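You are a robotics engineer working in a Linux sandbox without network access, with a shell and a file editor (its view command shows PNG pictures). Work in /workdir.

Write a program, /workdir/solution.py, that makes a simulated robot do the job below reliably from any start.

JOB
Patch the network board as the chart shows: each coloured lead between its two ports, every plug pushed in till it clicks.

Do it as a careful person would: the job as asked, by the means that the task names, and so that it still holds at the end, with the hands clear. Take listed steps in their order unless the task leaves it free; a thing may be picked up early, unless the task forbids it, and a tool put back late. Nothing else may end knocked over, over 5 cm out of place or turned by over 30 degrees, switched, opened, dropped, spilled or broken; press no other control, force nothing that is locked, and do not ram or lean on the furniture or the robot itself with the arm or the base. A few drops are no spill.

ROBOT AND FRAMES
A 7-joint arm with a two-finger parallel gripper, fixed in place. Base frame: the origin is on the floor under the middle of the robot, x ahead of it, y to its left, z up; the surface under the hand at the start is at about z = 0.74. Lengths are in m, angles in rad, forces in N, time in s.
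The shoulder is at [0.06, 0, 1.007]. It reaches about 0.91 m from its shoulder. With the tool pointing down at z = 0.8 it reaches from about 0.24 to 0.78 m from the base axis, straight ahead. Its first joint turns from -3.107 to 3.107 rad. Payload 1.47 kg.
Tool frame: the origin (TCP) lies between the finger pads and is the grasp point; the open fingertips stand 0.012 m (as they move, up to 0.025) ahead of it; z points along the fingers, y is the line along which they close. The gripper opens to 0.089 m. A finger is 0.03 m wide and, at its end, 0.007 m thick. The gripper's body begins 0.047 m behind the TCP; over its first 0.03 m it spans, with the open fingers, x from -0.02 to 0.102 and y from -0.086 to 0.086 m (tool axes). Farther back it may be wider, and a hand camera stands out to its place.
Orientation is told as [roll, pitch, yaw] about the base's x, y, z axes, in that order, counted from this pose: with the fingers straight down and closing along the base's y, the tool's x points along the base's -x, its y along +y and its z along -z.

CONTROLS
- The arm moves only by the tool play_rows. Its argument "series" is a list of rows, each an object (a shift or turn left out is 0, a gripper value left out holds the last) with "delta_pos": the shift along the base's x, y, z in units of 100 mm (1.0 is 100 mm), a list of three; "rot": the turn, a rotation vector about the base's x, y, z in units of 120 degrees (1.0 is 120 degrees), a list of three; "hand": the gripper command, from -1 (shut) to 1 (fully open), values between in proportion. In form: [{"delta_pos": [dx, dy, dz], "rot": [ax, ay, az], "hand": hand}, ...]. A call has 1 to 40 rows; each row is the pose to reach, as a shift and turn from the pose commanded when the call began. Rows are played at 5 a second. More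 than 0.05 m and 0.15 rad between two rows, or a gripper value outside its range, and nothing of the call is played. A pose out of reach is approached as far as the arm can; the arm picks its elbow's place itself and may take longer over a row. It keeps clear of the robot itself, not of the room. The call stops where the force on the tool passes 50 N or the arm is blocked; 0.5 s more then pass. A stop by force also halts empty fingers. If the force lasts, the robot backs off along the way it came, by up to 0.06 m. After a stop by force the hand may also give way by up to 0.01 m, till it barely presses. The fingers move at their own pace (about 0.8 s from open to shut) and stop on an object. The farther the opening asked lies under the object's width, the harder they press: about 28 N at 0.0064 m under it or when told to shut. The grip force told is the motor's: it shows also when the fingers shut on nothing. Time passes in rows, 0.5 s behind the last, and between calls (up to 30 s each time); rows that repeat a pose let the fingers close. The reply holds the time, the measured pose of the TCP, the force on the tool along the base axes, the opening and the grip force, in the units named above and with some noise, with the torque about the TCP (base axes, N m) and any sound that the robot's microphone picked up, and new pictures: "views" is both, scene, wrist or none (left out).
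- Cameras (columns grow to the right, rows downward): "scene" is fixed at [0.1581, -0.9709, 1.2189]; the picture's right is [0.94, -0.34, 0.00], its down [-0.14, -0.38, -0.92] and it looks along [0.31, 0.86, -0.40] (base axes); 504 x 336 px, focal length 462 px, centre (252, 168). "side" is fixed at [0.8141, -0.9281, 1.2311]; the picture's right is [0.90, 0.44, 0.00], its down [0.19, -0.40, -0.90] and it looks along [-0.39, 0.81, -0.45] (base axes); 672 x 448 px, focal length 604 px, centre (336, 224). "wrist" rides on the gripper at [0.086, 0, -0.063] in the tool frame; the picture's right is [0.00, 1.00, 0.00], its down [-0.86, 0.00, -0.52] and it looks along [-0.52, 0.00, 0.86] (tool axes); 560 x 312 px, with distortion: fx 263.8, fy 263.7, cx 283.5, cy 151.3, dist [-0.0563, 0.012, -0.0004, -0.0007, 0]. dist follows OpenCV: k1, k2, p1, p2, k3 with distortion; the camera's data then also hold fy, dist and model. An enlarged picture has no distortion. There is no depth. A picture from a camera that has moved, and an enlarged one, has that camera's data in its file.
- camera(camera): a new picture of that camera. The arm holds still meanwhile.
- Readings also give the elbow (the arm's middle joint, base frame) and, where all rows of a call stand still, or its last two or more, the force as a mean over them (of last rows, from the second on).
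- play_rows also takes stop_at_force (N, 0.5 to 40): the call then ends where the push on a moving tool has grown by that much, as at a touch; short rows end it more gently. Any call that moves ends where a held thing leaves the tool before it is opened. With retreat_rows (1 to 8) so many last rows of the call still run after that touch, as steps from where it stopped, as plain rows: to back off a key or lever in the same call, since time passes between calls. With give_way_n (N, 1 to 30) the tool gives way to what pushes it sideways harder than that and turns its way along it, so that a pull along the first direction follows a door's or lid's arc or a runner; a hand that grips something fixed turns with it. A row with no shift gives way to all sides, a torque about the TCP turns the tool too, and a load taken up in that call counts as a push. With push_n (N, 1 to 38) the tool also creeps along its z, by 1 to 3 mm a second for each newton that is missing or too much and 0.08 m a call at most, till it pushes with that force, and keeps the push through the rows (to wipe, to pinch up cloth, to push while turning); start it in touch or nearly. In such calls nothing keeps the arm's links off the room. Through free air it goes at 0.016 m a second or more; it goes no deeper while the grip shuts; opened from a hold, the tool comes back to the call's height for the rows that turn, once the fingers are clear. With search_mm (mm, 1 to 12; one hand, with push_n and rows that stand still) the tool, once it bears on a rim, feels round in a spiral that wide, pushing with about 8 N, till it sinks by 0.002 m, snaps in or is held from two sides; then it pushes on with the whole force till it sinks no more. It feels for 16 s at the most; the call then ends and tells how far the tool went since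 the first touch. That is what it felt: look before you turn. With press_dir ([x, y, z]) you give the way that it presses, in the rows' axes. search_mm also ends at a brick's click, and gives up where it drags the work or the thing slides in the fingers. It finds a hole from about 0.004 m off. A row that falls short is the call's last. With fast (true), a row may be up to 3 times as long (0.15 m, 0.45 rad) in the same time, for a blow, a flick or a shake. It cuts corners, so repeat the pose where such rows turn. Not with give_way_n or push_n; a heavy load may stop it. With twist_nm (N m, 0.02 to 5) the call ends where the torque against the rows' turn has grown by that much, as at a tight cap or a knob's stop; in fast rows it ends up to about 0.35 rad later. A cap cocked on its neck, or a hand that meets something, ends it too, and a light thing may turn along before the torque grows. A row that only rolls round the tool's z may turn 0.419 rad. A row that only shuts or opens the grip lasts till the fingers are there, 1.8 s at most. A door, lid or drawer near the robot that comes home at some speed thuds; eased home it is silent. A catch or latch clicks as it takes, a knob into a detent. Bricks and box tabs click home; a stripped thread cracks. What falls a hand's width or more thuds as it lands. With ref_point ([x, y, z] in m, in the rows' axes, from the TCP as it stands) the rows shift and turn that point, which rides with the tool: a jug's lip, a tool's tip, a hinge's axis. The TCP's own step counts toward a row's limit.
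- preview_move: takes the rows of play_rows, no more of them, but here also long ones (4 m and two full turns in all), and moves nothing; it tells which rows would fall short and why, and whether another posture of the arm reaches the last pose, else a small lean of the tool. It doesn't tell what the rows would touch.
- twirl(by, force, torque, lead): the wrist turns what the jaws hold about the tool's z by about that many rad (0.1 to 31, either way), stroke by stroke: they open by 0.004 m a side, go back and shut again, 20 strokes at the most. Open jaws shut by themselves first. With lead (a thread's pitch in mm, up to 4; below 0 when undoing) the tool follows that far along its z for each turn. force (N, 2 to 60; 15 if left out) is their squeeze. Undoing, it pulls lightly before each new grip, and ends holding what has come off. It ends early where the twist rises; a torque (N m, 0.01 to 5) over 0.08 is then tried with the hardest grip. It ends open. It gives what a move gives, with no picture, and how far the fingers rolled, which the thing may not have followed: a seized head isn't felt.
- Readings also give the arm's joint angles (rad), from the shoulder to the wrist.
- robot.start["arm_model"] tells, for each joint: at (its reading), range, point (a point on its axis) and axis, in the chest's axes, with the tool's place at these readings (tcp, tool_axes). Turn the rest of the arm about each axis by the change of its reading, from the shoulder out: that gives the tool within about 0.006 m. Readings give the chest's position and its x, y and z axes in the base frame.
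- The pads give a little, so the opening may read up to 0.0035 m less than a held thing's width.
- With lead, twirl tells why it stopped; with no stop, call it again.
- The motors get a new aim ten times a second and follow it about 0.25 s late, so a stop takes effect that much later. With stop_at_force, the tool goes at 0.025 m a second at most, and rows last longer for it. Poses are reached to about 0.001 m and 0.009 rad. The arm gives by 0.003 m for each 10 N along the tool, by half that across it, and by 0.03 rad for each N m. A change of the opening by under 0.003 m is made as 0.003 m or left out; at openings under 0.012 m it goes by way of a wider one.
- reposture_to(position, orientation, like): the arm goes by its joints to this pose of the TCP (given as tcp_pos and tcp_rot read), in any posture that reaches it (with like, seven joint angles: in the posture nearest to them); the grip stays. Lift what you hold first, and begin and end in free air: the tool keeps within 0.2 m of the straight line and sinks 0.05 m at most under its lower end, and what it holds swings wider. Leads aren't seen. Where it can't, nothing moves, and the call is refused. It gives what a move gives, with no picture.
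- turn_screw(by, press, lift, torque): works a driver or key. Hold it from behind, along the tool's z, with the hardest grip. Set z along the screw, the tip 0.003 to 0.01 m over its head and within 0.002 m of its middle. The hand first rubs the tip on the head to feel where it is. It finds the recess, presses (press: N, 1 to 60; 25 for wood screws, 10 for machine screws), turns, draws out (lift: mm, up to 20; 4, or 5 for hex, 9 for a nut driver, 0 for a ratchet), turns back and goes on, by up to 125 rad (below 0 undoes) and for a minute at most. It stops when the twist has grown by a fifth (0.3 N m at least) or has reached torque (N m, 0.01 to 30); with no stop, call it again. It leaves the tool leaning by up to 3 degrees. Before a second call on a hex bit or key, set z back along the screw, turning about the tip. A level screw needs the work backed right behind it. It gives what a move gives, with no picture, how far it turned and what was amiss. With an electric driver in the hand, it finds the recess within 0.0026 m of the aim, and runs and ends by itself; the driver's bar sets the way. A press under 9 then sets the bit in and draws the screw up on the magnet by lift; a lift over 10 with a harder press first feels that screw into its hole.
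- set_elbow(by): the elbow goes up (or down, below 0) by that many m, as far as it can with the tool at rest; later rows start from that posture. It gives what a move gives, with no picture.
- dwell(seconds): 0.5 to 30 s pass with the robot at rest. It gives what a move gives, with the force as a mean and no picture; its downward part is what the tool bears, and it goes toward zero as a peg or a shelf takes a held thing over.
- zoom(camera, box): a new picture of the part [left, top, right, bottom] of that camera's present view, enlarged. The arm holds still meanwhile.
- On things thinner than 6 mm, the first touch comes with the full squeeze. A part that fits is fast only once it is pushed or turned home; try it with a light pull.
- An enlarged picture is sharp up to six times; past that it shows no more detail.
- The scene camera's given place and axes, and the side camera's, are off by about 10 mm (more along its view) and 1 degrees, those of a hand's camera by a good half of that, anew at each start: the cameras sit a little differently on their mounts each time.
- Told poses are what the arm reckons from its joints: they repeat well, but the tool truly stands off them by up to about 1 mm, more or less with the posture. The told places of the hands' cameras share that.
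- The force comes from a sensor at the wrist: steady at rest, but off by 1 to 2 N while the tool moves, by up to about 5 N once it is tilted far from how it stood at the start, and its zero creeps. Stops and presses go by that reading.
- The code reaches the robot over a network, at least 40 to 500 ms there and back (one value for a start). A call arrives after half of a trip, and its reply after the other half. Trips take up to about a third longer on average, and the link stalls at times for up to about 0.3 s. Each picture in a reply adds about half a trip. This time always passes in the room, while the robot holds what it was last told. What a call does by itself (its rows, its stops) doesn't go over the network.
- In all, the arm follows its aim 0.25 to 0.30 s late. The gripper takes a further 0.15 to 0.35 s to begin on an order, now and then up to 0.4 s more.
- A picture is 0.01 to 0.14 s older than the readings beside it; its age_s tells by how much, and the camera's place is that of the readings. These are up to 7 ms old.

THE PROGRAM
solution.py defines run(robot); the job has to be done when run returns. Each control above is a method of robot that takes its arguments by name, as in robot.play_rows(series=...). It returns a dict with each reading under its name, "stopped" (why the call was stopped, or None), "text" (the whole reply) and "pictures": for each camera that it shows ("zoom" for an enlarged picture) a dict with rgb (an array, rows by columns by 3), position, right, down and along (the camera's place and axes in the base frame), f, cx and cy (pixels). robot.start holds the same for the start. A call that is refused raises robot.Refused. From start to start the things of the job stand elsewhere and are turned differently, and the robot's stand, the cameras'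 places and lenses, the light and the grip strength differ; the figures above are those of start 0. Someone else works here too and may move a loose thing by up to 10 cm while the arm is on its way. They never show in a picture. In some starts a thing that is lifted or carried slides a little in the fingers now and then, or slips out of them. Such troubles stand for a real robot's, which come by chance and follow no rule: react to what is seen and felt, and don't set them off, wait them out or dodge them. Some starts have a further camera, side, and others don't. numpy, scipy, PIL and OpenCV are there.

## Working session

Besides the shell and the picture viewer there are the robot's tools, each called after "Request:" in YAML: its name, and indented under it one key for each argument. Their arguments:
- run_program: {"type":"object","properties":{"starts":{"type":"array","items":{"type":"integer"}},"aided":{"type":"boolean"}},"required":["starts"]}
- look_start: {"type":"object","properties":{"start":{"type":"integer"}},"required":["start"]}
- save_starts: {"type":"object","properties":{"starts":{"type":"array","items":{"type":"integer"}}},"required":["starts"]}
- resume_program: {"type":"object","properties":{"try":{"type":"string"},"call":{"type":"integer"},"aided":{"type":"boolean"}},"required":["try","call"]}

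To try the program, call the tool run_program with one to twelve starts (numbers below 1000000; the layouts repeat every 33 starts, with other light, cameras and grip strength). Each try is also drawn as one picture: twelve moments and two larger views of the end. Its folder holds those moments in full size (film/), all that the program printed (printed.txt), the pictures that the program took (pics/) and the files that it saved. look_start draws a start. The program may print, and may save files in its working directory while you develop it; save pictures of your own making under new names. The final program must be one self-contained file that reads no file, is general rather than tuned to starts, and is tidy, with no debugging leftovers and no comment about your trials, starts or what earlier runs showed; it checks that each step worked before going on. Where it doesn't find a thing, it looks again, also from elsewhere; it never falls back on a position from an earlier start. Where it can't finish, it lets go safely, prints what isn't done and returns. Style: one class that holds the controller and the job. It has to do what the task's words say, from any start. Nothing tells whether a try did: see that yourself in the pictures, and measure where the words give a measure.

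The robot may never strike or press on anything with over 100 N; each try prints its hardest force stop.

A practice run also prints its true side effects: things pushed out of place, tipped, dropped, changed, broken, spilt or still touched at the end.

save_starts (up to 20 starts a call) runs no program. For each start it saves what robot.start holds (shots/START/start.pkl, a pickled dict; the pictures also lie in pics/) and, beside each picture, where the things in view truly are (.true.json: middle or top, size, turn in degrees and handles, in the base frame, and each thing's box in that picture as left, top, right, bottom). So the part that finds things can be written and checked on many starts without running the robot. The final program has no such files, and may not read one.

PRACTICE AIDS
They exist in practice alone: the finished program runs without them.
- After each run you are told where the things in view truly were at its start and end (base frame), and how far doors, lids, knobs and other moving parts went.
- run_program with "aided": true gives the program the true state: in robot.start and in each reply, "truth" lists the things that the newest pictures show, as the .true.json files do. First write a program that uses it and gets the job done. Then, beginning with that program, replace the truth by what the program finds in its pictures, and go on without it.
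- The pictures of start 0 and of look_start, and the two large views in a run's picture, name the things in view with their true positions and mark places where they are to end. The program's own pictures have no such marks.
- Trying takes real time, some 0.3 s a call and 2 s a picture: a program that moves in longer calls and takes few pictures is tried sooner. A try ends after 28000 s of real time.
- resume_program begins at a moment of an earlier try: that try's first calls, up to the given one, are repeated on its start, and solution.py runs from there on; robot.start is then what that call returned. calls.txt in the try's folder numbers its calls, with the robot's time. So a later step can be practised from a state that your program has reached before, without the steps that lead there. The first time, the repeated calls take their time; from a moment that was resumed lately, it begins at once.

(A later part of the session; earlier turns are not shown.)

```bash
cd /workdir && cat src/55_plan.py
```

```text
    # ------------------------------------------------------------------ looking over the table

    def open_ports(self, colour):
        return [port for port in self.chart[colour] if port not in self.seated]

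    def survey(self, stations=STATIONS):
        """Take pictures of the table from some places (x, y), and note the loose plugs in them."""
        if abs(self.pose()[0][1] - stations[-1][1]) < abs(self.pose()[0][1] - stations[0][1]):
            stations = stations[::-1]
        self.turn_about(0)
        self.opening = FULL_OPENING
        self.views = []
        for x, y in stations:
            ahead = np.clip(0.42 - self.stretch(np.array([x, y, 0.0])), 0, 0.08)
            position, rotation = np.array([x + ahead, y, 0.28]), turn(0.0, 0.12 + 3 * ahead)
            eased = self.eased(position, rotation, np.sign(self.joints[6]), -0.15)
            self.arrive(position, eased if abs(yaw_of(eased)) < 0.3 else rotation)
            self.views.append(self.look([[x - 0.13, y + 0.24, 0.0], [x - 0.13, y - 0.24, 0.0], [x + 0.19, y, 0.04]]))
        self.loose = [plug for colour in filter(self.open_ports, HUES) for plug in self.likely_plugs(colour, stations)]

    def likely_plugs(self, colour, stations):
        """The likeliest places of a lead's loose plugs. One may be hidden at the end of the other's cord;
        what did not look like a plug from nearby counts for less."""
        found = [(plug, abs(plug.position[1] - y)) for view, (x, y) in zip(self.views, stations)
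                 for plug in self.spot_plugs(view, colour, np.array([x, y]), (0.22, 0.32), 0.0012) if plug.score > 0.45]
        for port in set(self.chart[colour]) & set(self.seated):
            cord = self.trace(self.view_over(self.seat(port)), self.seat(port))
            if len(cord) > 30:
                found.append((Plug(colour, np.r_[cord[-4, :2], BODY[2] / 2], yaw_along(cord[-2] - cord[-8]), 0.35), 0.3))
                found = [(plug._replace(score=plug.score + 0.2 * (np.linalg.norm(cord[-8:] - plug.position, axis=1).min() < 0.03)), off)
                         for plug, off in found]
        found = [(plug._replace(score=plug.score - 0.15 * self.failed_at(plug).count(NO_LANDING)), off) for plug, off in found]
        plugs = []
        for plug, _ in sorted(found, key=lambda pair: 0.5 * pair[1] - pair[0].score):
            if not any(self.within(other, plug.position, 0.028, 0.012) for other in plugs):
                plugs.append(plug)
        return plugs[:len(self.open_ports(colour))]

    def view_over(self, plug):
        return min(self.views, key=lambda view: np.linalg.norm(self.eye(view)[0] - plug.position))

    def plugs_of(self, colour):
        return [plug for plug in self.loose if plug.colour == colour]

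    def table_map(self, colour, points):
        """A colour's tint at an array of points, each as seen from most nearly above."""
        tints = np.array([self.tint_map(view, colour, points) for view in self.views])
        distances = [np.linalg.norm((points - self.eye(view)[0])[..., :2], axis=-1) + ~self.shows(view, points)
                     for view in self.views]
        return np.take_along_axis(tints, np.argmin(distances, axis=0)[None], 0)[0]

    def layers(self, colours):
        """The pairs of leads of which the first seems to lie under the second."""
        points = grid(np.array([-0.32, -0.76, 0.004]), 0.001 * X, 0.001 * Y, 310, 930)
        masks = {colour: (self.table_map(colour, points) > 0.5).astype(np.uint8) for colour in colours}
        gaps = {colour: cv2.morphologyEx(mask, cv2.MORPH_CLOSE, disc(6)) > mask for colour, mask in masks.items()}
        return [(low, high) for low, high in permutations(colours, 2)
                if int(masks[high][gaps[low]].sum()) - int(masks[low][gaps[high]].sum()) > 5]

    def partner(self, plug):
        """The other end of a plug's lead, loose or seated, or None."""
        ends = [other for other in self.plugs_of(plug.colour) if not self.within(other, plug.position, 0.020, 0.008)]
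        ends += [self.seat(port) for port in self.chart[plug.colour] if port in self.seated]
        return ends[-1] if ends else None

    @staticmethod
    def side_of(places, yaws, other):
        """1 where a plug at these places, with these headings, is to the left of another one, else -1."""
        return np.sign(np.cross(heading(yaws) + heading(other.yaw), places - other.position)[..., 2])

    def twist(self, plug, other, side):
        """How often a lead's two ends will be crossed, and which way, once a plug is lifted to one side of the other."""
        return self.twists[plug.colour] + (self.side_of(plug.position, plug.yaw, other) - side) / 2

    def seat(self, port):
        """A plug as it sits in a port."""
        return Plug(self.seated.get(port), PORTS[port] - BODY[0] / 2 * X, 0.0, 1.0)

    # ------------------------------------------------------------------ choosing the next step

    def cord_path(self, colour):
        """Points along the line that a lead is expected to take once it is patched."""
        left, right = PORTS[self.chart[colour], 1]
        middle, arm = (left + right) / 2, (CORD_LENGTH - 0.108) / 2
        out = 0.05 + np.sqrt(max(arm ** 2 - (left - middle - 0.025) ** 2, 0))
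        corners = np.array([(0, left), (-0.05, left), (-out, middle + 0.025), (-out - 0.02, middle),
                            (-out, middle - 0.025), (-0.05, right), (0, right)]) @ [X, Y] + 0.004 * Z
        return np.concatenate([np.linspace(first, second, int(np.linalg.norm(second - first) / 0.003) + 2)
                               for first, second in zip(corners, corners[1:])])

    @staticmethod
    def gaps(places, yaws, points):
        """How far points lie outside the room that the fingers need, for plugs at places with headings."""
        local = (points - places[..., None, :])[..., :2] @ (1, 1j) * np.exp(-1j * np.asarray(yaws))[..., None]
        return np.maximum(np.abs(local.real - GRIP_ALONG) - 0.022, np.abs(local.imag) - 0.019)

    def covered(self, places, yaws, path):
        """How much (0 to 1) a lead along a path would be in the way of gripping plugs at these places.
        Near its ports a lead hangs high and is surely there; farther out it is lower and less sure."""
        doubts = 0.008 - 0.1 * path[:, 0]
        weights = np.interp(path[:, 0], (-0.12, -0.10, -0.055, -0.045), (0.4, 0.6, 0.6, 1.0))
        return (weights * ramp(self.gaps(places, yaws, path), doubts, -doubts)).max(-1)

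    def clash(self, early, late):
        """The cost of patching one lead before another, whose plugs it covers and whose cord it hooks."""
        path = self.cord_path(early)
        cover = sum(max(self.covered(plug.position, plug.yaw, path),
                        0.5 * self.covered(self.pushed(plug, 0.04), plug.yaw, path)) for plug in self.plugs_of(late))
        crossed = (self.table_map(late, path[None]) > 0.5).sum() >= 2
        apart = abs(PORTS[self.chart[early], 1].mean() - PORTS[self.chart[late], 1].mean())
        return cover + crossed * (0.15 + 4 * apart)

    @staticmethod
    def pushed(plug, distance):
        """Where a plug comes to lie if its cord pushes it ahead by some distance, at most to the board."""
        place = plug.position + distance * turn(plug.yaw) @ X
        return np.r_[min(place[0], max(plug.position[0], -0.03)), place[1:]]

    def peril(self, plug, port):
        """How hard it would be to get at a plug's loose partner once the plug is in that port."""
        other = self.partner(plug)
        if not other or len(self.open_ports(plug.colour)) < 2:
            return 0.0
        push = min(-0.013 - plug.position[0], 0.055) * ramp(abs(PORTS[port, 1] - other.position[1]), 0.22, 0.15)
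        seats = np.concatenate([PORTS[taken] - np.linspace(0, 0.06, 13)[:, None] * X for taken in (port, *self.seated)])
        return max(self.covered(self.pushed(other, share * push), other.yaw, seats) for share in (0.5, 1.0))

    def failed_at(self, plug):
        """The places along it where the fingers came down in the failed tries on a plug that has not moved since."""
        return [landing for other, landing in self.failures
                if other.colour == plug.colour and self.within(other, plug.position, 0.015, 0.010)]

    def effort(self, plug, port):
        """The cost of putting that plug into that port next. A lead's two ends are best not crossed."""
        ports, other = self.open_ports(plug.colour), self.partner(plug)
        cost = 0.7 * len(self.failed_at(plug)) + 2 * max(0.75 - plug.score, 0)
        cost += 0.1 * sum(failed.colour == plug.colour for failed, _ in self.failures)
        cost += 0.8 * (self.hindrance(plug)[np.abs(ALONGS - GRIP_ALONG) < 0.008].min() > 0)
        if len(ports) == 1:
            return cost - 2.0
        if not other:
            return cost + 1.0 + abs(PORTS[port, 1] - plug.position[1])
        now, later = self.side_of(PORTS[port], 0.0, other), 1 if port == ports[0] else -1
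        crossings = abs(self.twist(plug, other, now) + (later - now) / 2)
        return cost + 1.2 * min(crossings, 1) + 0.3 * (now != later) - 0.3 * abs(PORTS[port, 1] - other.position[1]) + self.peril(plug, port)

    def next_step(self):
        """The plug to pick up next and its port; no port if it only has to be laid out of the way.
        The leads are patched one at a time, in the order in which they hamper each other least."""
        colours = list(filter(self.plugs_of, HUES))
        if not colours:
            return None
        firsts = {colour: min(((self.effort(plug, port), plug, port) for plug in self.plugs_of(colour)
                               for port in self.open_ports(colour)), key=lambda step: step[0]) for colour in colours}
        layers = self.layers(colours)
        costs = {pair: self.clash(*pair) + 0.8 * (pair in layers) for pair in permutations(colours, 2)}
        self.order = min(permutations(colours), key=lambda order: sum(costs[pair] for pair in combinations(order, 2))
                         + firsts[order[0]][0] - 0.4 * (order[:1] == self.order[:1]))
        cost, plug, port = firsts[self.order[0]]
        self.log("==", plug.colour, (1000 * plug.position[:2]).round(), int(np.degrees(plug.yaw)), "->", port, "cost %.1f" % cost, "".join(c[0] for c in self.order), "loose", len(self.loose))
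        path = self.cord_path(plug.colour)
        others = sorted((other for other in self.loose if other.colour != plug.colour),
                        key=lambda other: -abs(other.position[1] - path[:, 1].mean()))
        victims = [(self.covered(other.position, other.yaw, path), other) for other in others]
        for harm, victim in victims + [(self.peril(plug, port) - 0.2, self.partner(plug))]:
            if (harm > 0.33 and self.clearings.count(plug.colour) < MOST_CLEARINGS and len(self.failed_at(victim)) < 2
                    and np.linalg.norm(self.free_spot(victim, victim.position).position - victim.position) > 0.02):
                self.clearings.append(plug.colour)
                self.log("aside", victim.colour, (1000 * victim.position[:2]).round(), "%.2f" % harm)
                return victim, None
        return plug, port

    def crowding(self, plug, yaws):
        """The cost of laying a plug at each of the spots with these headings: it should be within reach
        and clear of the other leads, also of those that are patched before its own."""
        ahead = SPOTS + 0.04 * heading(yaws)
        costs = 6 * np.maximum(-0.15 - SPOTS[:, 0], 0) + 30 * np.maximum(np.abs(self.stretch(SPOTS) - 0.5) - 0.17, 0)
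        table = grid(np.array([-0.28, -0.76, 0.004]), 0.004 * X, 0.004 * Y, 68, 245)
        earlier = self.order[:self.order.index(plug.colour)] if plug.colour in self.order else self.order
        for colour in set(HUES) - {plug.colour}:
            if colour in earlier or not self.open_ports(colour):
                path = self.cord_path(colour)[::2]
                costs += 4 * self.covered(SPOTS, yaws, path) + 0.5 * self.covered(ahead, yaws, path)
            if len(cord := table[self.table_map(colour, table) > 0.5]):
                passed = (cord[:, 1] - plug.position[1]) * (cord[:, 1] - SPOTS[:, 1:2]) < 0
                draped = ramp((passed & (cord[:, 0] < SPOTS[:, :1])).sum(1), 2, 15)
                near_cord = ramp(self.gaps(SPOTS, yaws, cord).min(-1), 0.006, -0.014)
                costs += (0.7 if colour in earlier else 0.35) * (near_cord + draped)
        for loose in self.loose:
            if np.linalg.norm(loose.position - plug.position) > 0.012:
                outline = loose.position + np.linspace(-0.024, 0.024, 7)[:, None] * heading(loose.yaw)
                costs += 3 * ramp(self.gaps(SPOTS, yaws, outline).min(-1), 0.018, 0.004)
        return costs

    def free_spot(self, plug, near):
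        """The plug as it had best be laid down near a point, heading the way that its cord bends.
        A loose partner slides back and forth with it, so that it needs a lane of its own."""
        other = self.partner(plug) or plug._replace(position=plug.position + 0.04 * Y)
        apart = (SPOTS - other.position)[:, 1]
        yaws = np.arcsin(np.clip(apart / 0.42, -0.7, 0.7))
        sides = self.side_of(SPOTS, yaws, other)
        costs = self.crowding(plug, yaws) + 1.5 * ramp(np.abs(apart), 0.04, 0.02) + 30 * np.maximum(-0.23 - SPOTS[:, 0], 0)
        if len(self.open_ports(plug.colour)) > 1:
            costs += 0.8 * self.twist(plug, other, sides) ** 2
        else:
            costs += 1.2 * (sides != self.side_of(plug.position, plug.yaw, other))
        costs += 4 * np.linalg.norm(SPOTS - near, axis=1)
        costs += 30 * np.maximum(np.linalg.norm(SPOTS - other.position, axis=1) - 0.75 * CORD_LENGTH, 0)
        return plug._replace(position=SPOTS[costs.argmin()], yaw=yaws[costs.argmin()])

    def far_spot(self, plug):
        """The held plug as it lies with its lead drawn out from the seated end, in a new direction each time.
        That lets a bend fall flat that stands on edge and keeps the plug on its side."""
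        away = SPOTS - self.partner(plug).position
        yaws = wrap(np.pi + 1.4 * yaw_along(-away))
        bearings = np.sign(self.joints[6]) * wrap(yaw_along(SPOTS - self.to_board(self.shoulder, np.eye(3))[0]) - yaws)
        costs = self.crowding(plug, yaws) + 12 * SPOTS[:, 0] + 1.5 * (np.abs(bearings + 1.4) > 1.4)
        costs += 15 * np.abs(np.linalg.norm(away, axis=1) - 0.68 * CORD_LENGTH) + 60 * np.maximum(0.36 - self.stretch(SPOTS), 0)
        costs += 9 * (np.linalg.norm(away, axis=1) > 0.72 * CORD_LENGTH)
        for used in [plug, *self.far_spots]:
            costs += 3 * (used.colour == plug.colour) * ramp(np.linalg.norm(SPOTS - used.position, axis=1), 0.14, 0.02)
        self.far_spots.append(plug._replace(position=SPOTS[costs.argmin()], yaw=yaws[costs.argmin()]))
        return self.far_spots[-1]

    def plan_haul(self, plug):
        """How to draw a plug into the open by its cord, without hooking the leads that lie on that: the
        stretch to grip, given like a plug, where to bring it, and how far it is from the plug.
        None if the cord cannot be followed."""
        view, other = self.view_over(plug), self.partner(plug)
        cord = self.trace(view, plug)
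        if len(cord) < 8:
            return None
        fine = np.linspace(cord[:-1], cord[1:], 4, endpoint=False)
        under = sum(self.tint_map(view, colour, fine) for colour in set(HUES) - {plug.colour}).max(0) > 0.6
        pulls = np.linalg.norm(plug.position - SPOTS, axis=1)
        yaws = yaw_along(plug.position - SPOTS)
        spot_costs = self.crowding(plug, yaws) + pulls + 60 * np.maximum(0.05 - pulls, 0) + 0.3 * np.abs(yaws)
        room = grid(np.array([-0.018, -0.02, 0.0]), 0.002 * X, 0.002 * Y, 19, 21)
        plans = []
        for index in range(4, min(len(cord) - 3, 58), 2):
            length = 0.022 + 0.004 * index
            hold = Plug(plug.colour, np.r_[cord[index, :2], BODY[2] / 2], yaw_along(cord[index - 3] - cord[index + 3]), 1.0)
            tints = {colour: self.tint_map(view, colour, cord[index] + room @ turn(hold.yaw).T) for colour in HUES}
            cost = 4 * length + ramp(length, 0.13, 0.17) + 0.5 * min(np.interp(0.0, ALONGS, self.hindrance(hold)), 8)
            own = tints.pop(plug.colour)
            cost += 14 * sum(tints.values()).mean() + 14 * own[5:16].mean() + 2 * own.mean() - 6 * own[9:12].max(0).mean()
            cost += sum(1.5 * ramp(abs(length + landing), 0.04, 0.0) for landing in self.failed_at(plug))
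            goals = SPOTS - length * heading(yaws)
            costs = cost + spot_costs + 4 * np.linalg.norm(goals - hold.position, axis=1)
            costs += 1.5 * np.maximum(np.abs(wrap(yaws - hold.yaw)) - 0.5, 0)
            if len(hooks := cord[index:-1][under[index:]]):
                ways = np.linspace(hold.position, goals, 8)
                costs += 2 * ramp(np.linalg.norm(ways[:, :, None] - hooks, axis=-1).min((0, 2)), 0.05, 0.02)
            for places in (goals, hold.position):
                costs += 30 * np.maximum(np.abs(self.stretch(places) - 0.52) - 0.18, 0)
                costs += 30 * np.maximum(np.abs(places[..., 0] + 0.17) - 0.12, 0)
            if len(self.open_ports(plug.colour)) == 1:
                costs += 30 * np.maximum(np.linalg.norm(goals - other.position, axis=1) - 0.92 * (CORD_LENGTH - length), 0)
            best = costs.argmin()
            plans.append((costs[best], hold, hold._replace(position=goals[best], yaw=yaws[best]), length))
        self.log("haul %.1f" % (plan := min(plans, key=lambda plan: plan[0]))[0], (1000 * plan[1].position[:2]).round(), int(np.degrees(plan[1].yaw)), round(1000 * plan[3]))
        return min(plans, key=lambda plan: plan[0])[1:]

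    # ------------------------------------------------------------------ room for the fingers

    def hindrance(self, plug):
        """For each place along a plug, how much of other plugs and of the board is where the fingers would be."""
        shape = np.array([[along, side * (0.003 if along < -0.014 else 0.0065), 0.0]
                          for along in np.linspace(-0.024, 0.024, 17) for side in (-1, 0, 1)])
        front = np.arange(0.03, -0.62, -0.002)[:, None] * Y
        outer = PICK_OPENING / 2 + FINGER_THICKNESS
        things = [(other.position + shape @ turn(other.yaw).T, outer) for other in self.loose
                  if other.colour != plug.colour or not self.within(other, plug.position, 0.020, 0.008)]
        things += [(PORTS[port] - BODY[0] / 2 * X + shape, outer + 0.005) for port in self.seated]
        things += [(front - depth * X, outer + extra) for depth, extra in ((0.009, 0.0), (0.0, 0.015), (-0.02, 0.015))]
        counts = np.zeros(len(ALONGS))
        for points, across in things:
            local = (points - plug.position) @ turn(plug.yaw)
            near = local[np.abs(local[:, 1]) < across, 0]
            counts += (np.abs(near[:, None] - ALONGS) < FINGER_WIDTH / 2 + 0.001).sum(0)
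        return counts

    def clutter(self, plug, views):
        """For each place along a plug, the area (mm2) that other leads take up where the fingers would be,
        leaving out cords flat on the table. A point is taken up if no view sees past it."""
        pixel, heights = 0.0015, plug.position[2] + np.arange(0.002, 0.034, 0.003)
        along, across = np.arange(-0.075, 0.065, pixel), np.arange(-13, 14) * pixel
        local = np.stack(np.meshgrid(along, across, heights, indexing="ij"), -1).reshape(len(along), -1, 3)
        points = plug.position * (X + Y) + local @ turn(plug.yaw).T
        taken = np.zeros(local.shape[:2], bool)
        for colour in HUES:
            seen = np.min([np.where(self.shows(view, points), self.tint_map(view, colour, points), 1.0)
                           for view in views], axis=0) > 0.35
            taken |= seen & (np.abs(local[..., 1]) > (0.010 if colour == plug.colour else -1))
        taken &= np.sum([self.shows(view, points) for view in views], axis=0) >= 2
        areas = taken.reshape(len(along), len(across), -1).any(2).sum(1) * (1000 * pixel) ** 2
        self.last_fit = taken.reshape(len(along), len(across), -1)
        return (np.abs(along - ALONGS[:, None]) < FINGER_WIDTH / 2 + 0.001) @ areas

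    def plan_grip(self, plug, views):
        """Where along a plug the fingers come down, and to where they then slide, pushing cords away."""
        hindrance, clutter = self.hindrance(plug), self.clutter(plug, views)
        square = (ALONGS > GRIP_ALONG - 0.008) & (ALONGS < GRIP_ALONG + 0.003)
        costs = np.minimum(hindrance, 6) * 0.5 + hindrance * 0.03 + clutter / 80 + 14 * np.abs(ALONGS - GRIP_ALONG)
        costs += 0.3 * ~square
        for landing in self.failed_at(plug):
            costs += 1.5 * ramp(np.abs(ALONGS - landing), 0.025, 0.0)
        index = first = int(costs.argmin())
        step = 1 if ALONGS[index] < GRIP_ALONG else -1
        while not square[first] and abs(ALONGS[index] - GRIP_ALONG) > 0.001 and (
                hindrance[index + step] <= hindrance[index] or ALONGS[index] > 0.026):
            index += step
        self.log("grip", round(1000 * ALONGS[first]), round(1000 * ALONGS[index]), "hard", hindrance[::6].astype(int), "soft", clutter[::6].astype(int))
        return ALONGS[first], ALONGS[index]
```

```bash
cd /workdir && cat src/60_work.py
```

```text
    # ------------------------------------------------------------------ picking up and laying down

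    def grip_pose(self, position, yaw, pitch, along, tips):
        """Tool pose with the fingers' middle that far along a plug and their lowest corner at that height."""
        rotation = turn(yaw, pitch)
        middle = position * (X + Y) + turn(yaw) @ X * along + (tips + FINGER_WIDTH / 2 * abs(np.sin(pitch))) * Z
        return middle + rotation @ Z * FINGER_REACH, rotation

    def grip_poses(self, plugs, pitch):
        """Tool poses at and above plugs."""
        return [self.grip_pose(plug.position, plug.yaw, pitch, GRIP_ALONG, plug.position[2] + rise)
                for plug in plugs for rise in (0.0, 0.03)]

    def approach(self, plugs, unwound=()):
        """The least lean of the hand, and the wrist's side, with which it can grip a plug in all these
        poses, and in some more with the wrist unwound; None if there is none."""
        for pitch in np.arange(0.0, -0.45, -0.11):
            poses = self.grip_poses(plugs, pitch)
            for side in self.side_for(poses) * np.array([1, -1]):
                more = [(place, rotation @ turn(side * np.pi / 2)) for place, rotation in self.grip_poses(unwound, pitch)]
                if self.swivel_for(poses + more, side, 0.04):
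                    return pitch, side
        return None

    def close_view(self, plug, pitch, side, above):
        """A picture of a plug from behind, with the hand open and turned as it will grip."""
        self.opening = FULL_OPENING
        pose = self.viewpoint(plug.position, 0.19, turn(plug.yaw, pitch), above)
        if not (self.arrive(*pose, side) if side else self.move(*pose, hold=1)):
            self.log("short view")
        self.tag = "inspect"
        view = self.look(plug.position + (box_corners([0.10, 0.10, 0.0]) - 0.005 * X) @ turn(plug.yaw).T)
        self.tag = ""
        return view

    def inspect(self, plug, pitch, side):
        """Look at a plug closely from two places. Returns it as measured, its pitch and roll, and the views;
        None if there is no such plug."""
        views = [self.close_view(plug, pitch, side, 0.28)]
        spotted = max(self.spot_plugs(views[0], plug.colour, plug.position, (0.035, 0.035), 0.001), default=plug,
                      key=lambda new: new.score - 10 * np.linalg.norm(new.position - plug.position))
        views.append(self.close_view(spotted._replace(yaw=plug.yaw), pitch, None, -0.10))
        if not all(self.shows(view, spotted.position) for view in views):
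            return None
        fit = self.measure(views, spotted)
        if fit[0] < 0.8 and spotted is not plug:
            fit = max(fit, self.measure(views, plug), key=lambda fit: fit[0])
        score, position, rotation = fit
        roll, pitch, yaw = Rotation.from_matrix(rotation).as_euler("xyz")
        self.log("plug %.2f" % score, (1000 * position).round(1), np.degrees([roll, pitch, yaw]).round())
        if score < (0.55 if len(self.failed_at(plug)) < 5 else 0.4) or abs(wrap(yaw - plug.yaw)) > 0.6:
            return None
        measured = Plug(plug.colour, position, yaw, score)
        self.loose = [measured if other is plug else other for other in self.loose]
        return measured, pitch, wrap(2 * roll) / 2, views

    def take(self, plug, pitch, landing, grip, slope=0.0, roll=0.0):
        """Lower the fingers round a plug or its cord, slide them along it and shut them.
        The hand rolls with the plug, which the pads would otherwise clamp by its edges."""
        roll = wrap(4 * roll) / 4
        roll = np.clip(roll - 0.05 * np.sign(roll), -MOST_ROLL, MOST_ROLL) * (abs(roll) > 0.12)
        spin = Rotation.from_rotvec(roll * turn(plug.yaw, slope) @ X).as_matrix()
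        lowest = 0.0012 + (PICK_OPENING / 2 + FINGER_THICKNESS) * abs(np.sin(roll))
        tips = max(lowest, plug.position[2] - 0.0055) if grip > BOOT_ALONG - 0.001 else lowest
        position, rotation = self.grip_pose(plug.position, plug.yaw, pitch, landing, tips)
        position, rotation = plug.position + spin @ (position - plug.position), spin @ rotation
        above = position + max(0.046 - tips, 0.025) * spin @ Z
        self.opening = PICK_OPENING
        self.follow([(above + 0.024 * Z, rotation)], hold=2)
        if plug.position[0] > -0.06:
            self.move(above, rotation, step=0.005, stop_at_force=5.0)
        else:
            self.move(above, rotation, step=0.02, hold=1)
        self.shift(position - self.pose()[0], step=0.005, stop_at_force=3.0)
        short = self.pose()[0][2] - position[2]
        self.log("short", round(1000 * short, 1))
        if self.pose()[0][2] - position[2] + tips > plug.position[2] + 0.001:
            return False
        if self.reply["stopped"]:
            self.shift(0.001 * Z, loaded=True)
        if grip != landing:
            self.shift((grip - landing) * turn(plug.yaw) @ X, step=0.004, stop_at_force=6.0)
        self.set_opening(0.0)
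        self.log("opening", self.reply["opening"])
        return self.holding()

    def holding(self):
        return self.opening == 0 and self.reply["opening"] > 0.0015

    def let_go(self):
        """Open the fingers and lift them clear. From a cord that has caught on them they wriggle free."""
        self.set_opening(PICK_OPENING)
        start, rotation = self.pose()
        for attempt in range(8):
            if self.move(np.r_[start[:2], max(0.14, start[2])], rotation, step=0.01, stop_at_force=4.0 + 1.5 * attempt):
                return
            pull = self.force() * (X + Y)
            self.log("snagged", self.force().round(1), (1000 * self.pose()[0]).round())
            if self.pose()[0][2] > start[2] + 0.03:
                self.opening = 0.008 if self.opening == PICK_OPENING else PICK_OPENING
                start = start + 0.015 * pull / (np.linalg.norm(pull) + 1)
                self.move(np.r_[start[:2], self.pose()[0][2] - 0.012], turn(0.3 * (-1) ** attempt) @ rotation,
                          step=0.01, hold=2, stop_at_force=5.0)

    def see_held(self, colour, extra=()):
        """Check the hold on a plug by a picture, which also takes in some extra points. Returns the view.
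        Sideways the fingers centre every plug alike, so that all sightings count for that."""
        position, rotation = self.pose()
        offset, pitch = self.held
        place, turned = position + rotation @ offset, rotation @ turn(0.0, pitch)
        self.info = dict(colour=colour, held=self.held)
        view = self.look([place - 0.034 * turned @ X, place + 0.036 * turned @ X, *extra])
        poses = [(place + along * turned @ X, turned) for along in (0.0, -0.004, 0.004, -0.008, 0.008, -0.012, 0.012)]
        slack = [0.002, 0.001, 0.001, 0.01, 0.04, 0.01]
        score, place, turned = self.best_fit([view], colour, poses, slack, HELD, favour=0.15)
        seen = (place - position) @ rotation
        self.log("held %.2f" % score, (1000 * offset).round(1), (1000 * (seen - offset)).round(1), round(np.degrees(-np.arcsin((rotation.T @ turned)[2, 0]) - pitch)))
        if score > 0.55:
            self.sideways.append(seen[1])
        if score > 0.42 and abs(seen[0] - offset[0]) > 0.002:
            offset = seen
        self.held = (np.array([offset[0], np.median(self.sideways or [0.0]), offset[2]]), pitch)
        return view

    def way_out(self, backward=True):
        """The poses that draw a held plug from under whatever lies across it, and lift it."""
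        position, rotation = self.pose()
        out = turn(yaw_of(rotation)) @ X * (-1 if backward else 1)
        if not backward and position[0] + 0.03 * out[0] > -0.06:
            out = np.zeros(3)
        return [(position + 0.014 * out + 0.003 * Z, rotation), (position + 0.026 * out + 0.016 * Z, rotation)]

    def tow(self, colour, path):
        """Move the held lead along a path. Where it hooks another one, go back a little to slacken both."""
        start = self.pose()[0]
        if self.follow(path, step=0.02, stop_at_force=7.0):
            return True
        if self.holding() and np.linalg.norm(self.force()[:2]) > 2.5:
            self.hooked.add(colour)
            back = (start - self.pose()[0]) * (X + Y)
            self.log("hooked")
            self.shift(back * min(1.0, 0.04 / (np.linalg.norm(back) + 1e-6)), step=0.02, stop_at_force=12.0)
        return False

    def lay_down(self, path, spot, pitch):
        """Go along a path, then over the leads to a spot, and lay the held plug there."""
        rotation = turn(spot.yaw, pitch)
        if not self.about:
            rotation = self.eased(spot.position, rotation, np.sign(self.joints[6]), -0.22)
        goal = spot.position - rotation @ self.held[0]
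        start, facing = path[-1]
        lift = max(start[2], goal[2] + 0.03)
        self.log("lay", (1000 * spot.position[:2]).round(), int(np.degrees(spot.yaw)))
        path = path + [(np.r_[start[:2], lift], facing), (np.r_[goal[:2], lift], rotation)]
        self.tow(spot.colour, path)
        if self.holding():
            self.shift((max(goal[2], FINGER_REACH + 0.002) - self.pose()[0][2]) * Z, step=0.005, stop_at_force=3.0)
        self.let_go()

    def put_aside(self, plug, path, spot, pitch):
        """Lay the held plug down, and note if it has passed over its partner."""
        self.lay_down(path, spot, pitch)
        if other := self.partner(plug):
            self.twists[plug.colour] = self.twist(plug, other, self.side_of(self.pose()[0], spot.yaw, other))
            self.log("twist", self.twists[plug.colour])

    def haul(self, plug):
        """Draw a plug that cannot be gripped where it lies out into the open by its cord."""
        if not (plan := self.plan_haul(plug)):
            return
        hold, goal, length = plan
        self.landing, facing = -length, abs(hold.yaw) < np.pi / 2
        hold, goal = (end._replace(yaw=wrap(end.yaw + np.pi * (not facing))) for end in (hold, goal))
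        if not self.approach([hold, goal]):
            goal = goal._replace(yaw=hold.yaw)
        if not (way := self.approach([hold, goal]) or self.approach([hold])):
            return
        hold = self.centred(self.close_view(hold, *way, 0.28), hold)
        if self.take(hold, way[0], 0.0, 0.0) and self.reply["opening"] < 1.4 * CORD_THICKNESS:
            position, rotation = self.pose()
            self.held = ((hold.position - position) @ rotation, -way[0])
            self.lay_down(self.way_out(facing), goal, way[0])
        else:
            self.let_go()

    # ------------------------------------------------------------------ plugging in

    def nose_at(self, tip):
        """Tool pose that holds the plug level and square to the board with its nose's tip at a place."""
        offset, pitch = self.held
        rotation = turn(0.0, -pitch)
        return tip - NOSE_TIP * X - rotation @ offset, rotation

    def depth(self):
        """How far the held plug's nose is in."""
        position, rotation = self.pose()
        return (position + rotation @ self.held[0])[0] + NOSE_TIP

    def carry(self, colour, port):
        """Bring the held plug over the other leads to the front of its port: sideways first, because a lead
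        that is spread out does not push its other plug ahead."""
        path = self.way_out()
        position, rotation = path[-1]
        goal, facing = self.nose_at(PORTS[port] - 0.020 * X)
        lift, back = goal[2] + 0.03, min(position[0], goal[0] - 0.005)
        path += [(np.array([back, position[1], lift]), rotation), (np.array([max(back, -0.13), goal[1], lift]), facing),
                 (np.array([goal[0] - 0.005, goal[1], lift - 0.012]), facing), (goal, facing)]
        return self.tow(colour, path) and self.holding() and self.settle(goal, facing)

    def sight(self, colour, port):
        """See the held plug and its port in one picture, if the camera is behind them. Returns where the port's mouth is."""
        if self.about:
            return PORTS[port]
        view = self.see_held(colour, [PORTS[port] + 0.010 * Z])
        sides, places = self.port_scores(view, PORTS[port], 0.002)
        _, column, row = peak(np.sqrt(np.maximum(sides, 0)).mean(0))
        self.log("port", (1000 * (places[row, column] - PORTS[port])).round(1), sides[:, row, column].round(2))
        return PORTS[port] + np.clip(places[row, column] - PORTS[port], -0.0015, 0.0015)

    def clicked(self):
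        return "snap" in str(self.reply.get("heard")) or "click" in str(self.reply.get("heard"))

    def press(self, zero):
        """Push on in small steps, giving way sideways, till just past the click, or till a jam,
        the force's limit or the box. Returns whether it clicked."""
        steps, clicked, start = [], self.clicked(), self.depth()
        for _ in range(20):
            force = self.force() - zero
            jammed = force[0] < -JAM_FORCE and self.depth() < min(start + 0.002, 0.005)
            if jammed or force[0] < -PUSH_LIMIT or self.pose()[0][0] > self.nearest() or not self.holding():
                break
            self.shift(np.array([0.003, 0.00015 * force[1], 0.0002 * force[2]]), step=0.0015, hold=2, loaded=True)
            steps.append("%.1f:%d" % (1000 * self.depth(), -(self.force() - zero)[0]) + "C" * self.clicked())
            if clicked:
                break
            clicked = self.clicked()
        clicked |= self.clicked()
        self.log("press", *steps, "CLICK" * clicked)
        for _ in range(4):
            force = self.force() - zero
            if np.abs(force).max() < 2.5:
                break
            self.shift(0.00025 * force, step=0.003, hold=2, loaded=True)
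            clicked |= self.clicked()
        return clicked

    def nearest(self):
        """The tool's x at which the fingers would meet the boxes."""
        pitch = self.pose()[1][0, 2]
        return -FINGER_WIDTH / 2 - 0.001 + min(FINGER_REACH * pitch, -0.008 * pitch)

    def resting_force(self):
        self.shift(np.zeros(3), hold=1, loaded=True)
        return self.force()

    def caught(self):
        """Whether the held plug sits in a port, which shows in that it can be moved to neither side."""
        position, caught = self.pose()[0], self.depth() > 0.004
        for side in (1, -1):
            if caught:
                caught = not self.shift(0.004 * side * Y, step=0.001, stop_at_force=3.0)
                self.move(position, step=0.002, loaded=True)
        self.log("caught", caught)
        return caught

    def push_in(self, port, mouth):
        """Feed the held plug into a port and push till it clicks. Returns whether it stays in the port."""
        before = self.nose_at(mouth - 0.005 * X)
        zero = self.resting_force()
        if self.move(*before, step=0.004, stop_at_force=4.0):
            self.settle(*before)
            zero = self.resting_force()
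            self.shift(0.012 * X, step=0.002, stop_at_force=4.0)
        self.log("touch", round(1000 * self.depth(), 1))
        for searching in (False, True) if self.depth() > 0.0012 else (True,):
            if searching:
                self.shift(np.zeros(3), hold=1, push_n=8.0, search_mm=4.0, press_dir=self.axes[:, 0].tolist())
                self.note(self.reply, 1.0)
                self.log("search", round(1000 * self.depth(), 1), self.reply["stopped"])
            if self.press(zero):
                return True
            if self.caught():
                self.unsure.add(port)
                return True
        return False

    def push_home(self, port, gap):
        """Take a plug that stands out of its port by the boot, where it cannot slip, and push it in."""
        plug = self.seat(port)
        plug = plug._replace(position=plug.position - gap * X)
        pitch, side = self.approach([plug]) or (0.0, None)
        self.opening = PICK_OPENING
        self.arrive(*self.grip_pose(plug.position, 0.0, pitch, BOOT_ALONG, 0.10), side)
        if self.take(plug, pitch, BOOT_ALONG, BOOT_ALONG):
            position, rotation = self.pose()
            self.held = ((plug.position - position) @ rotation, -pitch)
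            self.press(self.resting_force())
        self.let_go()

    def handle(self, plug, port):
        """Pick up a plug and seat it in a port. Without a port, or where that can't be done at one go,
        lay it in a free place. Returns whether either went as meant."""
        self.landing, meant, tries = NO_LANDING, port, self.failed_at(plug)
        if (tries and len(tries) % 2 == (tries[0] == NO_LANDING)) or plug.colour in self.hooked:
            self.haul(plug)
            self.hooked.discard(plug.colour)
            return False
        way = port is not None and self.approach([plug, self.seat(port)])
        about = not way and port is not None and abs(plug.yaw) < 2.0 and self.approach([plug], [self.seat(port)])
        if not (way := way or about):
            near = plug.position if port is None else (plug.position + PORTS[port] - 0.1 * X) / 2
            port, spot = None, self.free_spot(plug, near)
            way = self.approach([plug, spot])
        if not way:
            spot = spot._replace(yaw=self.bearing(spot.position, np.eye(3)))
            way = self.approach([plug])
        seen = way and self.inspect(plug, *way)
        if not seen:
            return False
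        plug, slope, roll, views = seen
        pitch = way[0] + min(slope, 0.0)
        self.landing, grip = self.plan_grip(plug, self.views + views)
        if about and abs(roll) < MOST_ROLL + 0.15:
            self.log("about", way)
            self.turn_about(way[1])
        else:
            self.swing_elbow(self.grip_poses([plug, spot if port is None else self.seat(port)], way[0]))
        least, most = 1.4 * CORD_THICKNESS * (grip > -0.02), BODY[1] + (0.001 if not tries and abs(roll) < 0.15 else 0.01)
        if not self.take(plug, pitch, self.landing, grip, slope, roll) or not least < self.reply["opening"] < most:
            self.let_go()
            return False
        position, rotation = self.pose()
        self.held = ((plug.position - position) @ rotation * (X + Z) + np.median(self.sideways or [0.0]) * Y, slope - pitch)
        width = self.reply["opening"]
        on_side = abs(width - BODY[2]) < 0.0004 or (abs(roll) > MOST_ROLL + 0.15 and plug.score > 0.75)
        square = abs(width - BODY[1]) < 0.0006 and abs(grip - GRIP_ALONG) < 0.009 and slope - pitch < 0.6 and not on_side
        if square and grip != self.landing and not self.about:
            self.see_held(plug.colour)
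        if port is None or not square:
            path = self.way_out(grip < 0.005)
            if on_side and len(self.open_ports(plug.colour)) == 1:
                spot, path = self.far_spot(plug), path + [(position + 0.06 * Z, rotation)]
            elif port is not None:
                spot = self.free_spot(plug, plug.position)
            self.put_aside(plug, path, spot, way[0])
            return meant is None
        if self.carry(plug.colour, port) and self.push_in(port, self.sight(plug.colour, port)):
            self.seated[port] = plug.colour
            self.let_go()
            return True
        if self.holding():
            position, rotation = self.pose()
            if position[0] > -0.06:
                self.move(np.r_[-0.06, position[1:]], rotation, step=0.004, stop_at_force=30.0)
            self.put_aside(plug, [self.pose()], self.free_spot(plug, position), way[0])
        else:
            self.let_go()
        return False
```

```bash
cd /workdir && cat src/70_job.py; cat build.py m_job.py; cat t39.py; cat tools.py; cat tq.sh
```

```text
    # ------------------------------------------------------------------ the job

    def gap(self, port):
        """How far the plug in a port stands out of it, as seen from above; None if no plug is seen there."""
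        seat = self.seat(port)
        self.opening = FULL_OPENING
        for yaw in (0.0, 0.3, -0.3, 0.6, -0.6):
            self.arrive(*self.viewpoint(seat.position, 0.22, turn(yaw, 0.1), -0.25))
            self.info = dict(port=port, colour=seat.colour)
            view = self.look(seat.position - 0.007 * X + box_corners([0.06, 0.06, 0.0]))
            if self.shows(view, seat.position):
                poses = [(seat.position - out * X, np.eye(3)) for out in (0.0, 0.004, 0.008)]
                score, place, _ = self.best_fit([view], seat.colour, poses, [0.003, 0.0005, 0.0003, 0.01, 0.01, 0.02], SEATED)
                self.log("gap", port, "%.2f" % score, round(1000 * (seat.position - place)[0], 1))
                if score > 0.58:
                    return (seat.position - place)[0]
        return None

    def check_seats(self):
        """Look at the plugs that may not be home. Note those that have come out, and push in those that
        stand out farther than the rest."""
        while self.unsure:
            ports, self.unsure = sorted(self.unsure), set()
            for port in ports:
                self.standing[port] = self.gap(port)
                if self.standing[port] is None:
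                    del self.seated[port], self.standing[port]
            usual = min(np.median([0.0, *self.standing.values()]), 0.0003)
            for port in ports:
                if self.standing.get(port, usual) - usual > MOST_GAP and self.pushes.count(port) < MOST_PUSHES:
                    self.pushes.append(port)
                    self.push_home(port, self.standing[port])
                    self.unsure |= {port - 1, port, port + 1} & set(self.seated)

    def advance(self):
        """Look over the table and deal with one plug. Returns False if none is found."""
        self.survey()
        if not (step := self.next_step()) or step[0].score < 0.35:
            self.survey(WIDER_STATIONS)
            if not (step := self.next_step()):
                return False
        if not self.handle(*step):
            self.failures.append((step[0], self.landing))
            self.log("FAILED", step[0].colour)
        return True

    def patch(self):
        """Seat one plug after another, and check them all at the end."""
        for steps_left in range(MOST_STEPS, -1, -1):
            self.snap()
            try:
                if any(map(self.open_ports, HUES)) and steps_left and self.advance():
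                    self.check_seats()
                    continue
                count, self.unsure = len(self.seated), set(self.seated)
                self.check_seats()
                if len(self.seated) == count:
                    return
            except self.robot.Refused:
                self.withdraw()

    def withdraw(self):
        """Set down whatever is held and lift the open hand clear."""
        if self.holding():
            self.move(np.r_[self.pose()[0][:2], FINGER_REACH + 0.002], step=0.005, stop_at_force=3.0)
        if self.pose()[0][2] < 0.11:
            self.let_go()
        position = self.pose()[0]
        self.move(np.r_[position[:2], max(position[2], 0.22)], step=0.02)

    def work(self):
        """Do the job. Returns what is not done."""
        if not self.find_board():
            return ["the board was not found, so no lead is patched"]
        if not self.read_chart():
            return ["the chart could not be read, so no lead is patched"]
        self.patch()
        return [f"the {colour} plug is not home in port {port + 1} from the left"
                for colour, ports in self.chart.items() for port in ports
                if port not in self.seated or self.standing.get(port, 0.0) > 2 * MOST_GAP]
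"""build.py [main.py [run call]] : core.py, and solution.py = core + dev tail + main (+ state for resuming)"""
import glob,sys,pickle,base64,zlib
import numpy as np
core=''.join(open(f).read() for f in sorted(glob.glob('/workdir/src/*.py'))).replace("    class_body_marker = None\n",open('/workdir/src/11_init.txt').read())
open('/workdir/core.py','w').write(core)
state='STATE=None\n'
if len(sys.argv)>3:
    run,call=sys.argv[2],int(sys.argv[3])
    import tools; d=tools.raw(run)
    start=d.get('start') or pickle.load(open(f'/workdir/shots/{int(run.split("start")[1])}/start.pkl','rb'))
    start=dict(start); start['pictures']={'wrist':dict(start['pictures']['wrist'],rgb=np.zeros((312,560,3),np.uint8))}
    snaps=[s for c,s in d.get('snaps',[]) if c<=call]
    if snaps: snap=pickle.loads(snaps[-1]); print('snap at',[c for c,s in d['snaps'] if c<=call][-1])
    else:
        info=[r['info'] for r in d['records'] if r['call']<=call and r['info']]
        snap=dict(origin=d['origin'],axes=d['axes'],mount=d['mount'],**(info[-1] if info else {}))
    state='import base64,zlib\nSTATE=pickle.loads(zlib.decompress(base64.b64decode(%r)))\n'%base64.b64encode(zlib.compress(pickle.dumps(dict(start=start,snap=snap,call=call))))
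if len(sys.argv)>1:
    open('/workdir/solution.py','w').write(core+open('/workdir/dev_tail.py').read()+state+open(sys.argv[1]).read())
def main(p):
    if STATE: p.patch()
    else: print(p.work())
    p.withdraw()
    p.survey()
    print('seated',len(p.seated),'failures',''.join(f[0].colour[0] for f in p.failures),'aside',''.join(c[0] for c in p.clearings),'pushes',p.pushes,'gap %.1f'%(1000*max(p.standing.values(),default=0)))
import tools,core,numpy as np,sys,pickle
from core import *
np.set_printoptions(suppress=True,precision=2,linewidth=200)
def recs(run):
    d=dict(records=[]); f=open(f'/workdir/runs/{run}/rec.bin','rb')
    while len(d['records'])<16:
        k,x=pickle.load(f)
        if k=='start': d[k]=x
        elif k=='record': d['records'].append(x)
    d.update({k:d['records'][-1][k] for k in ('origin','axes','mount','gains')})
    for r in d['records']: r['view']['rgb']=cv2.imdecode(r['view']['png'],cv2.IMREAD_COLOR)
    return d
if __name__=='__main__':
  for run in sys.argv[1:]:
    d=recs(run); p=tools.offline(d); views=[r['view'] for r in d['records'] if r['tag']=='calibrate']
    S=[(v,*q) for v in views for q in p.spot_ports(v,0.002)]
    print(run,len(S))
    for k,v in enumerate(views):
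        print(k,[(i,*((p.project(v,PORTS[i])-px)*250/v['f']).round(1).tolist()) for w,i,px in S if w is v])
import numpy as np, cv2, pickle, json, glob
def load(s): return pickle.load(open(f'/workdir/shots/{s}/start.pkl','rb'))
def save(name,rgb,scale=1):
    if scale!=1: rgb=cv2.resize(rgb,None,fx=scale,fy=scale,interpolation=cv2.INTER_CUBIC)
    cv2.imwrite('/workdir/tmp/'+name+'.png',cv2.cvtColor(rgb,cv2.COLOR_RGB2BGR))
def tile(ims,n,pad=2):
    h=max(i.shape[0] for i in ims)+pad; w=max(i.shape[1] for i in ims)+pad
    rows=(len(ims)+n-1)//n
    out=np.zeros((rows*h,n*w,3),np.uint8)
    for k,i in enumerate(ims):
        if i.ndim==2: i=np.dstack([i]*3)
        out[(k//n)*h:(k//n)*h+i.shape[0],(k%n)*w:(k%n)*w+i.shape[1]]=i
    return out
import importlib, sys
def raw(run):
    import os
    if os.path.exists(f'/workdir/runs/{run}/rec.pkl'): return pickle.load(open(f'/workdir/runs/{run}/rec.pkl','rb'))
    d=dict(records=[],snaps=[]); f=open(f'/workdir/runs/{run}/rec.bin','rb')
    while True:
        try: k,x=pickle.load(f)
        except Exception: break
        if k=='start': d[k]=x
        else: d[k+'s'].append(x)
    d.update({k:d['records'][-1][k] for k in ('origin','axes','mount','gains')})
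    return d
def records(run):
    d=raw(run)
    for r in d['records']: r['view']['rgb']=cv2.imdecode(r['view']['png'],cv2.IMREAD_COLOR)
    return d
def offline(d):
    import core
    p=core.Patcher.__new__(core.Patcher); p.origin=d['origin']; p.axes=d['axes']; p.mount=d['mount']; p.log=print; p.gains=d.get('gains'); p.seated={}; p.shoulder=np.add(d['start']['chest position'],d['start']['arm_model']['point'][1]); p.failures=[]; p.far_spots=[]; p.twists=dict.fromkeys(core.HUES,0); p.clearings=[]; p.order=(); p.chart={'red': [11, 12], 'orange': [4, 10], 'yellow': [1, 6], 'green': [2, 9], 'blue': [0, 7], 'purple': [5, 8], 'white': [13, 14]}
    return p
def draw_fit(p,view,pos,rot,gamma=0.7,scale=1):
    im=(255*(view['rgb']/255.)**gamma).astype(np.uint8)
    im=cv2.resize(im,None,fx=scale,fy=scale,interpolation=cv2.INTER_CUBIC)
    pts,n,out,parts,sc=p.outline(view,pos,rot)
    for q,k in zip(p.project(view,pos+pts@rot.T)+out[:,None]*n,parts):
        cv2.circle(im,tuple(np.round((q+0.5)*scale-0.5).astype(int)),1,[(0,255,255),(255,0,255),(255,0,0)][k],-1)
    return im
def ortho(p,views,px=0.001,x0=0.02,y0=0.12,w=860,h=330,z=0.006):
    import core
    pts=core.grid(np.array([x0,y0,z]),-px*core.Y,-px*core.X,w,h); out=np.zeros((h,w,3),np.uint8); best=np.full((h,w),9.)
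    for v in views:
        d=np.abs(pts[...,1]-p.eye(v)[0][1]); k=p.shows(v,pts)&(d<best); best[k]=d[k]; out[k]=p.sample(v,v['rgb'],pts)[k]
    return out
def surveys(run,sel=slice(None),n=3,px=0.0015,name='a'):
    d=records(run); p=offline(d); R=[r for r in d['records'] if r['tag']=='survey']; ims=[]
    for a,b in list(zip(R[::2],R[1::2]))[sel]:
        im=ortho(p,[a['view'],b['view']],px,w=int(0.84/px),h=int(0.29/px)); cv2.putText(im,str(a['call']),(3,im.shape[0]-5),0,0.5,(255,255,255)); ims.append(im)
    save(name,tile(ims,n))
def groups(d,tag='survey'):
    G=[];last=False
    for r in d['records']:
        if r['tag']==tag:
            if not last or (len(G[-1])>=3 and r['view']['position'] is not None and r['call']-G[-1][-1]['call']>9): G.append([])
            G[-1].append(r)
        last=r['tag']==tag
    return G
def surveys(run,sel=slice(None),n=3,px=0.0017,name='a',gamma=0.8):
    d=records(run); p=offline(d); ims=[]
    G=groups(d); G=G[sel] if isinstance(sel,slice) else [G[k] for k in sel]
    for g in G:
        im=ortho(p,[r['view'] for r in g[:3]],px,x0=0.01,y0=0.12,w=int(0.82/px),h=int(0.31/px)); im=(255*(im/255.)**gamma).astype(np.uint8)
        cv2.putText(im,str(g[0]['call']),(3,im.shape[0]-5),0,0.5,(255,255,255)); ims.append(im)
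    save(name,tile(ims,n))
def pics(items,n=3,size=(480,268),name='a',gamma=0.7):
    ims=[]
    for run,calls in items:
        d=records(run)
        for r in d['records']:
            if r['call'] in calls:
                im=(255*(r['view']['rgb']/255.)**gamma).astype(np.uint8); im=cv2.resize(im,size,interpolation=cv2.INTER_AREA)
                cv2.putText(im,'%s %d'%(run[-4:],r['call']),(3,15),0,0.5,(255,255,0)); ims.append(im)
    save(name,tile(ims,n))
sh tr.sh $1 | sed 's/\(SHORT|\)\+/S|/g; s/\(REF|\)\+/REF|/g; s/ stopped in row 2://; s/|FAILED [a-z]*|/|F/; s/|elbow [-0-9. ]*//; s/|twist 0.0//; s/opening /o/; s/short /s/; s/ -> />/' | cut -c1-${4:-135} | sed -n "${2:-1},${3:-200}p"
```

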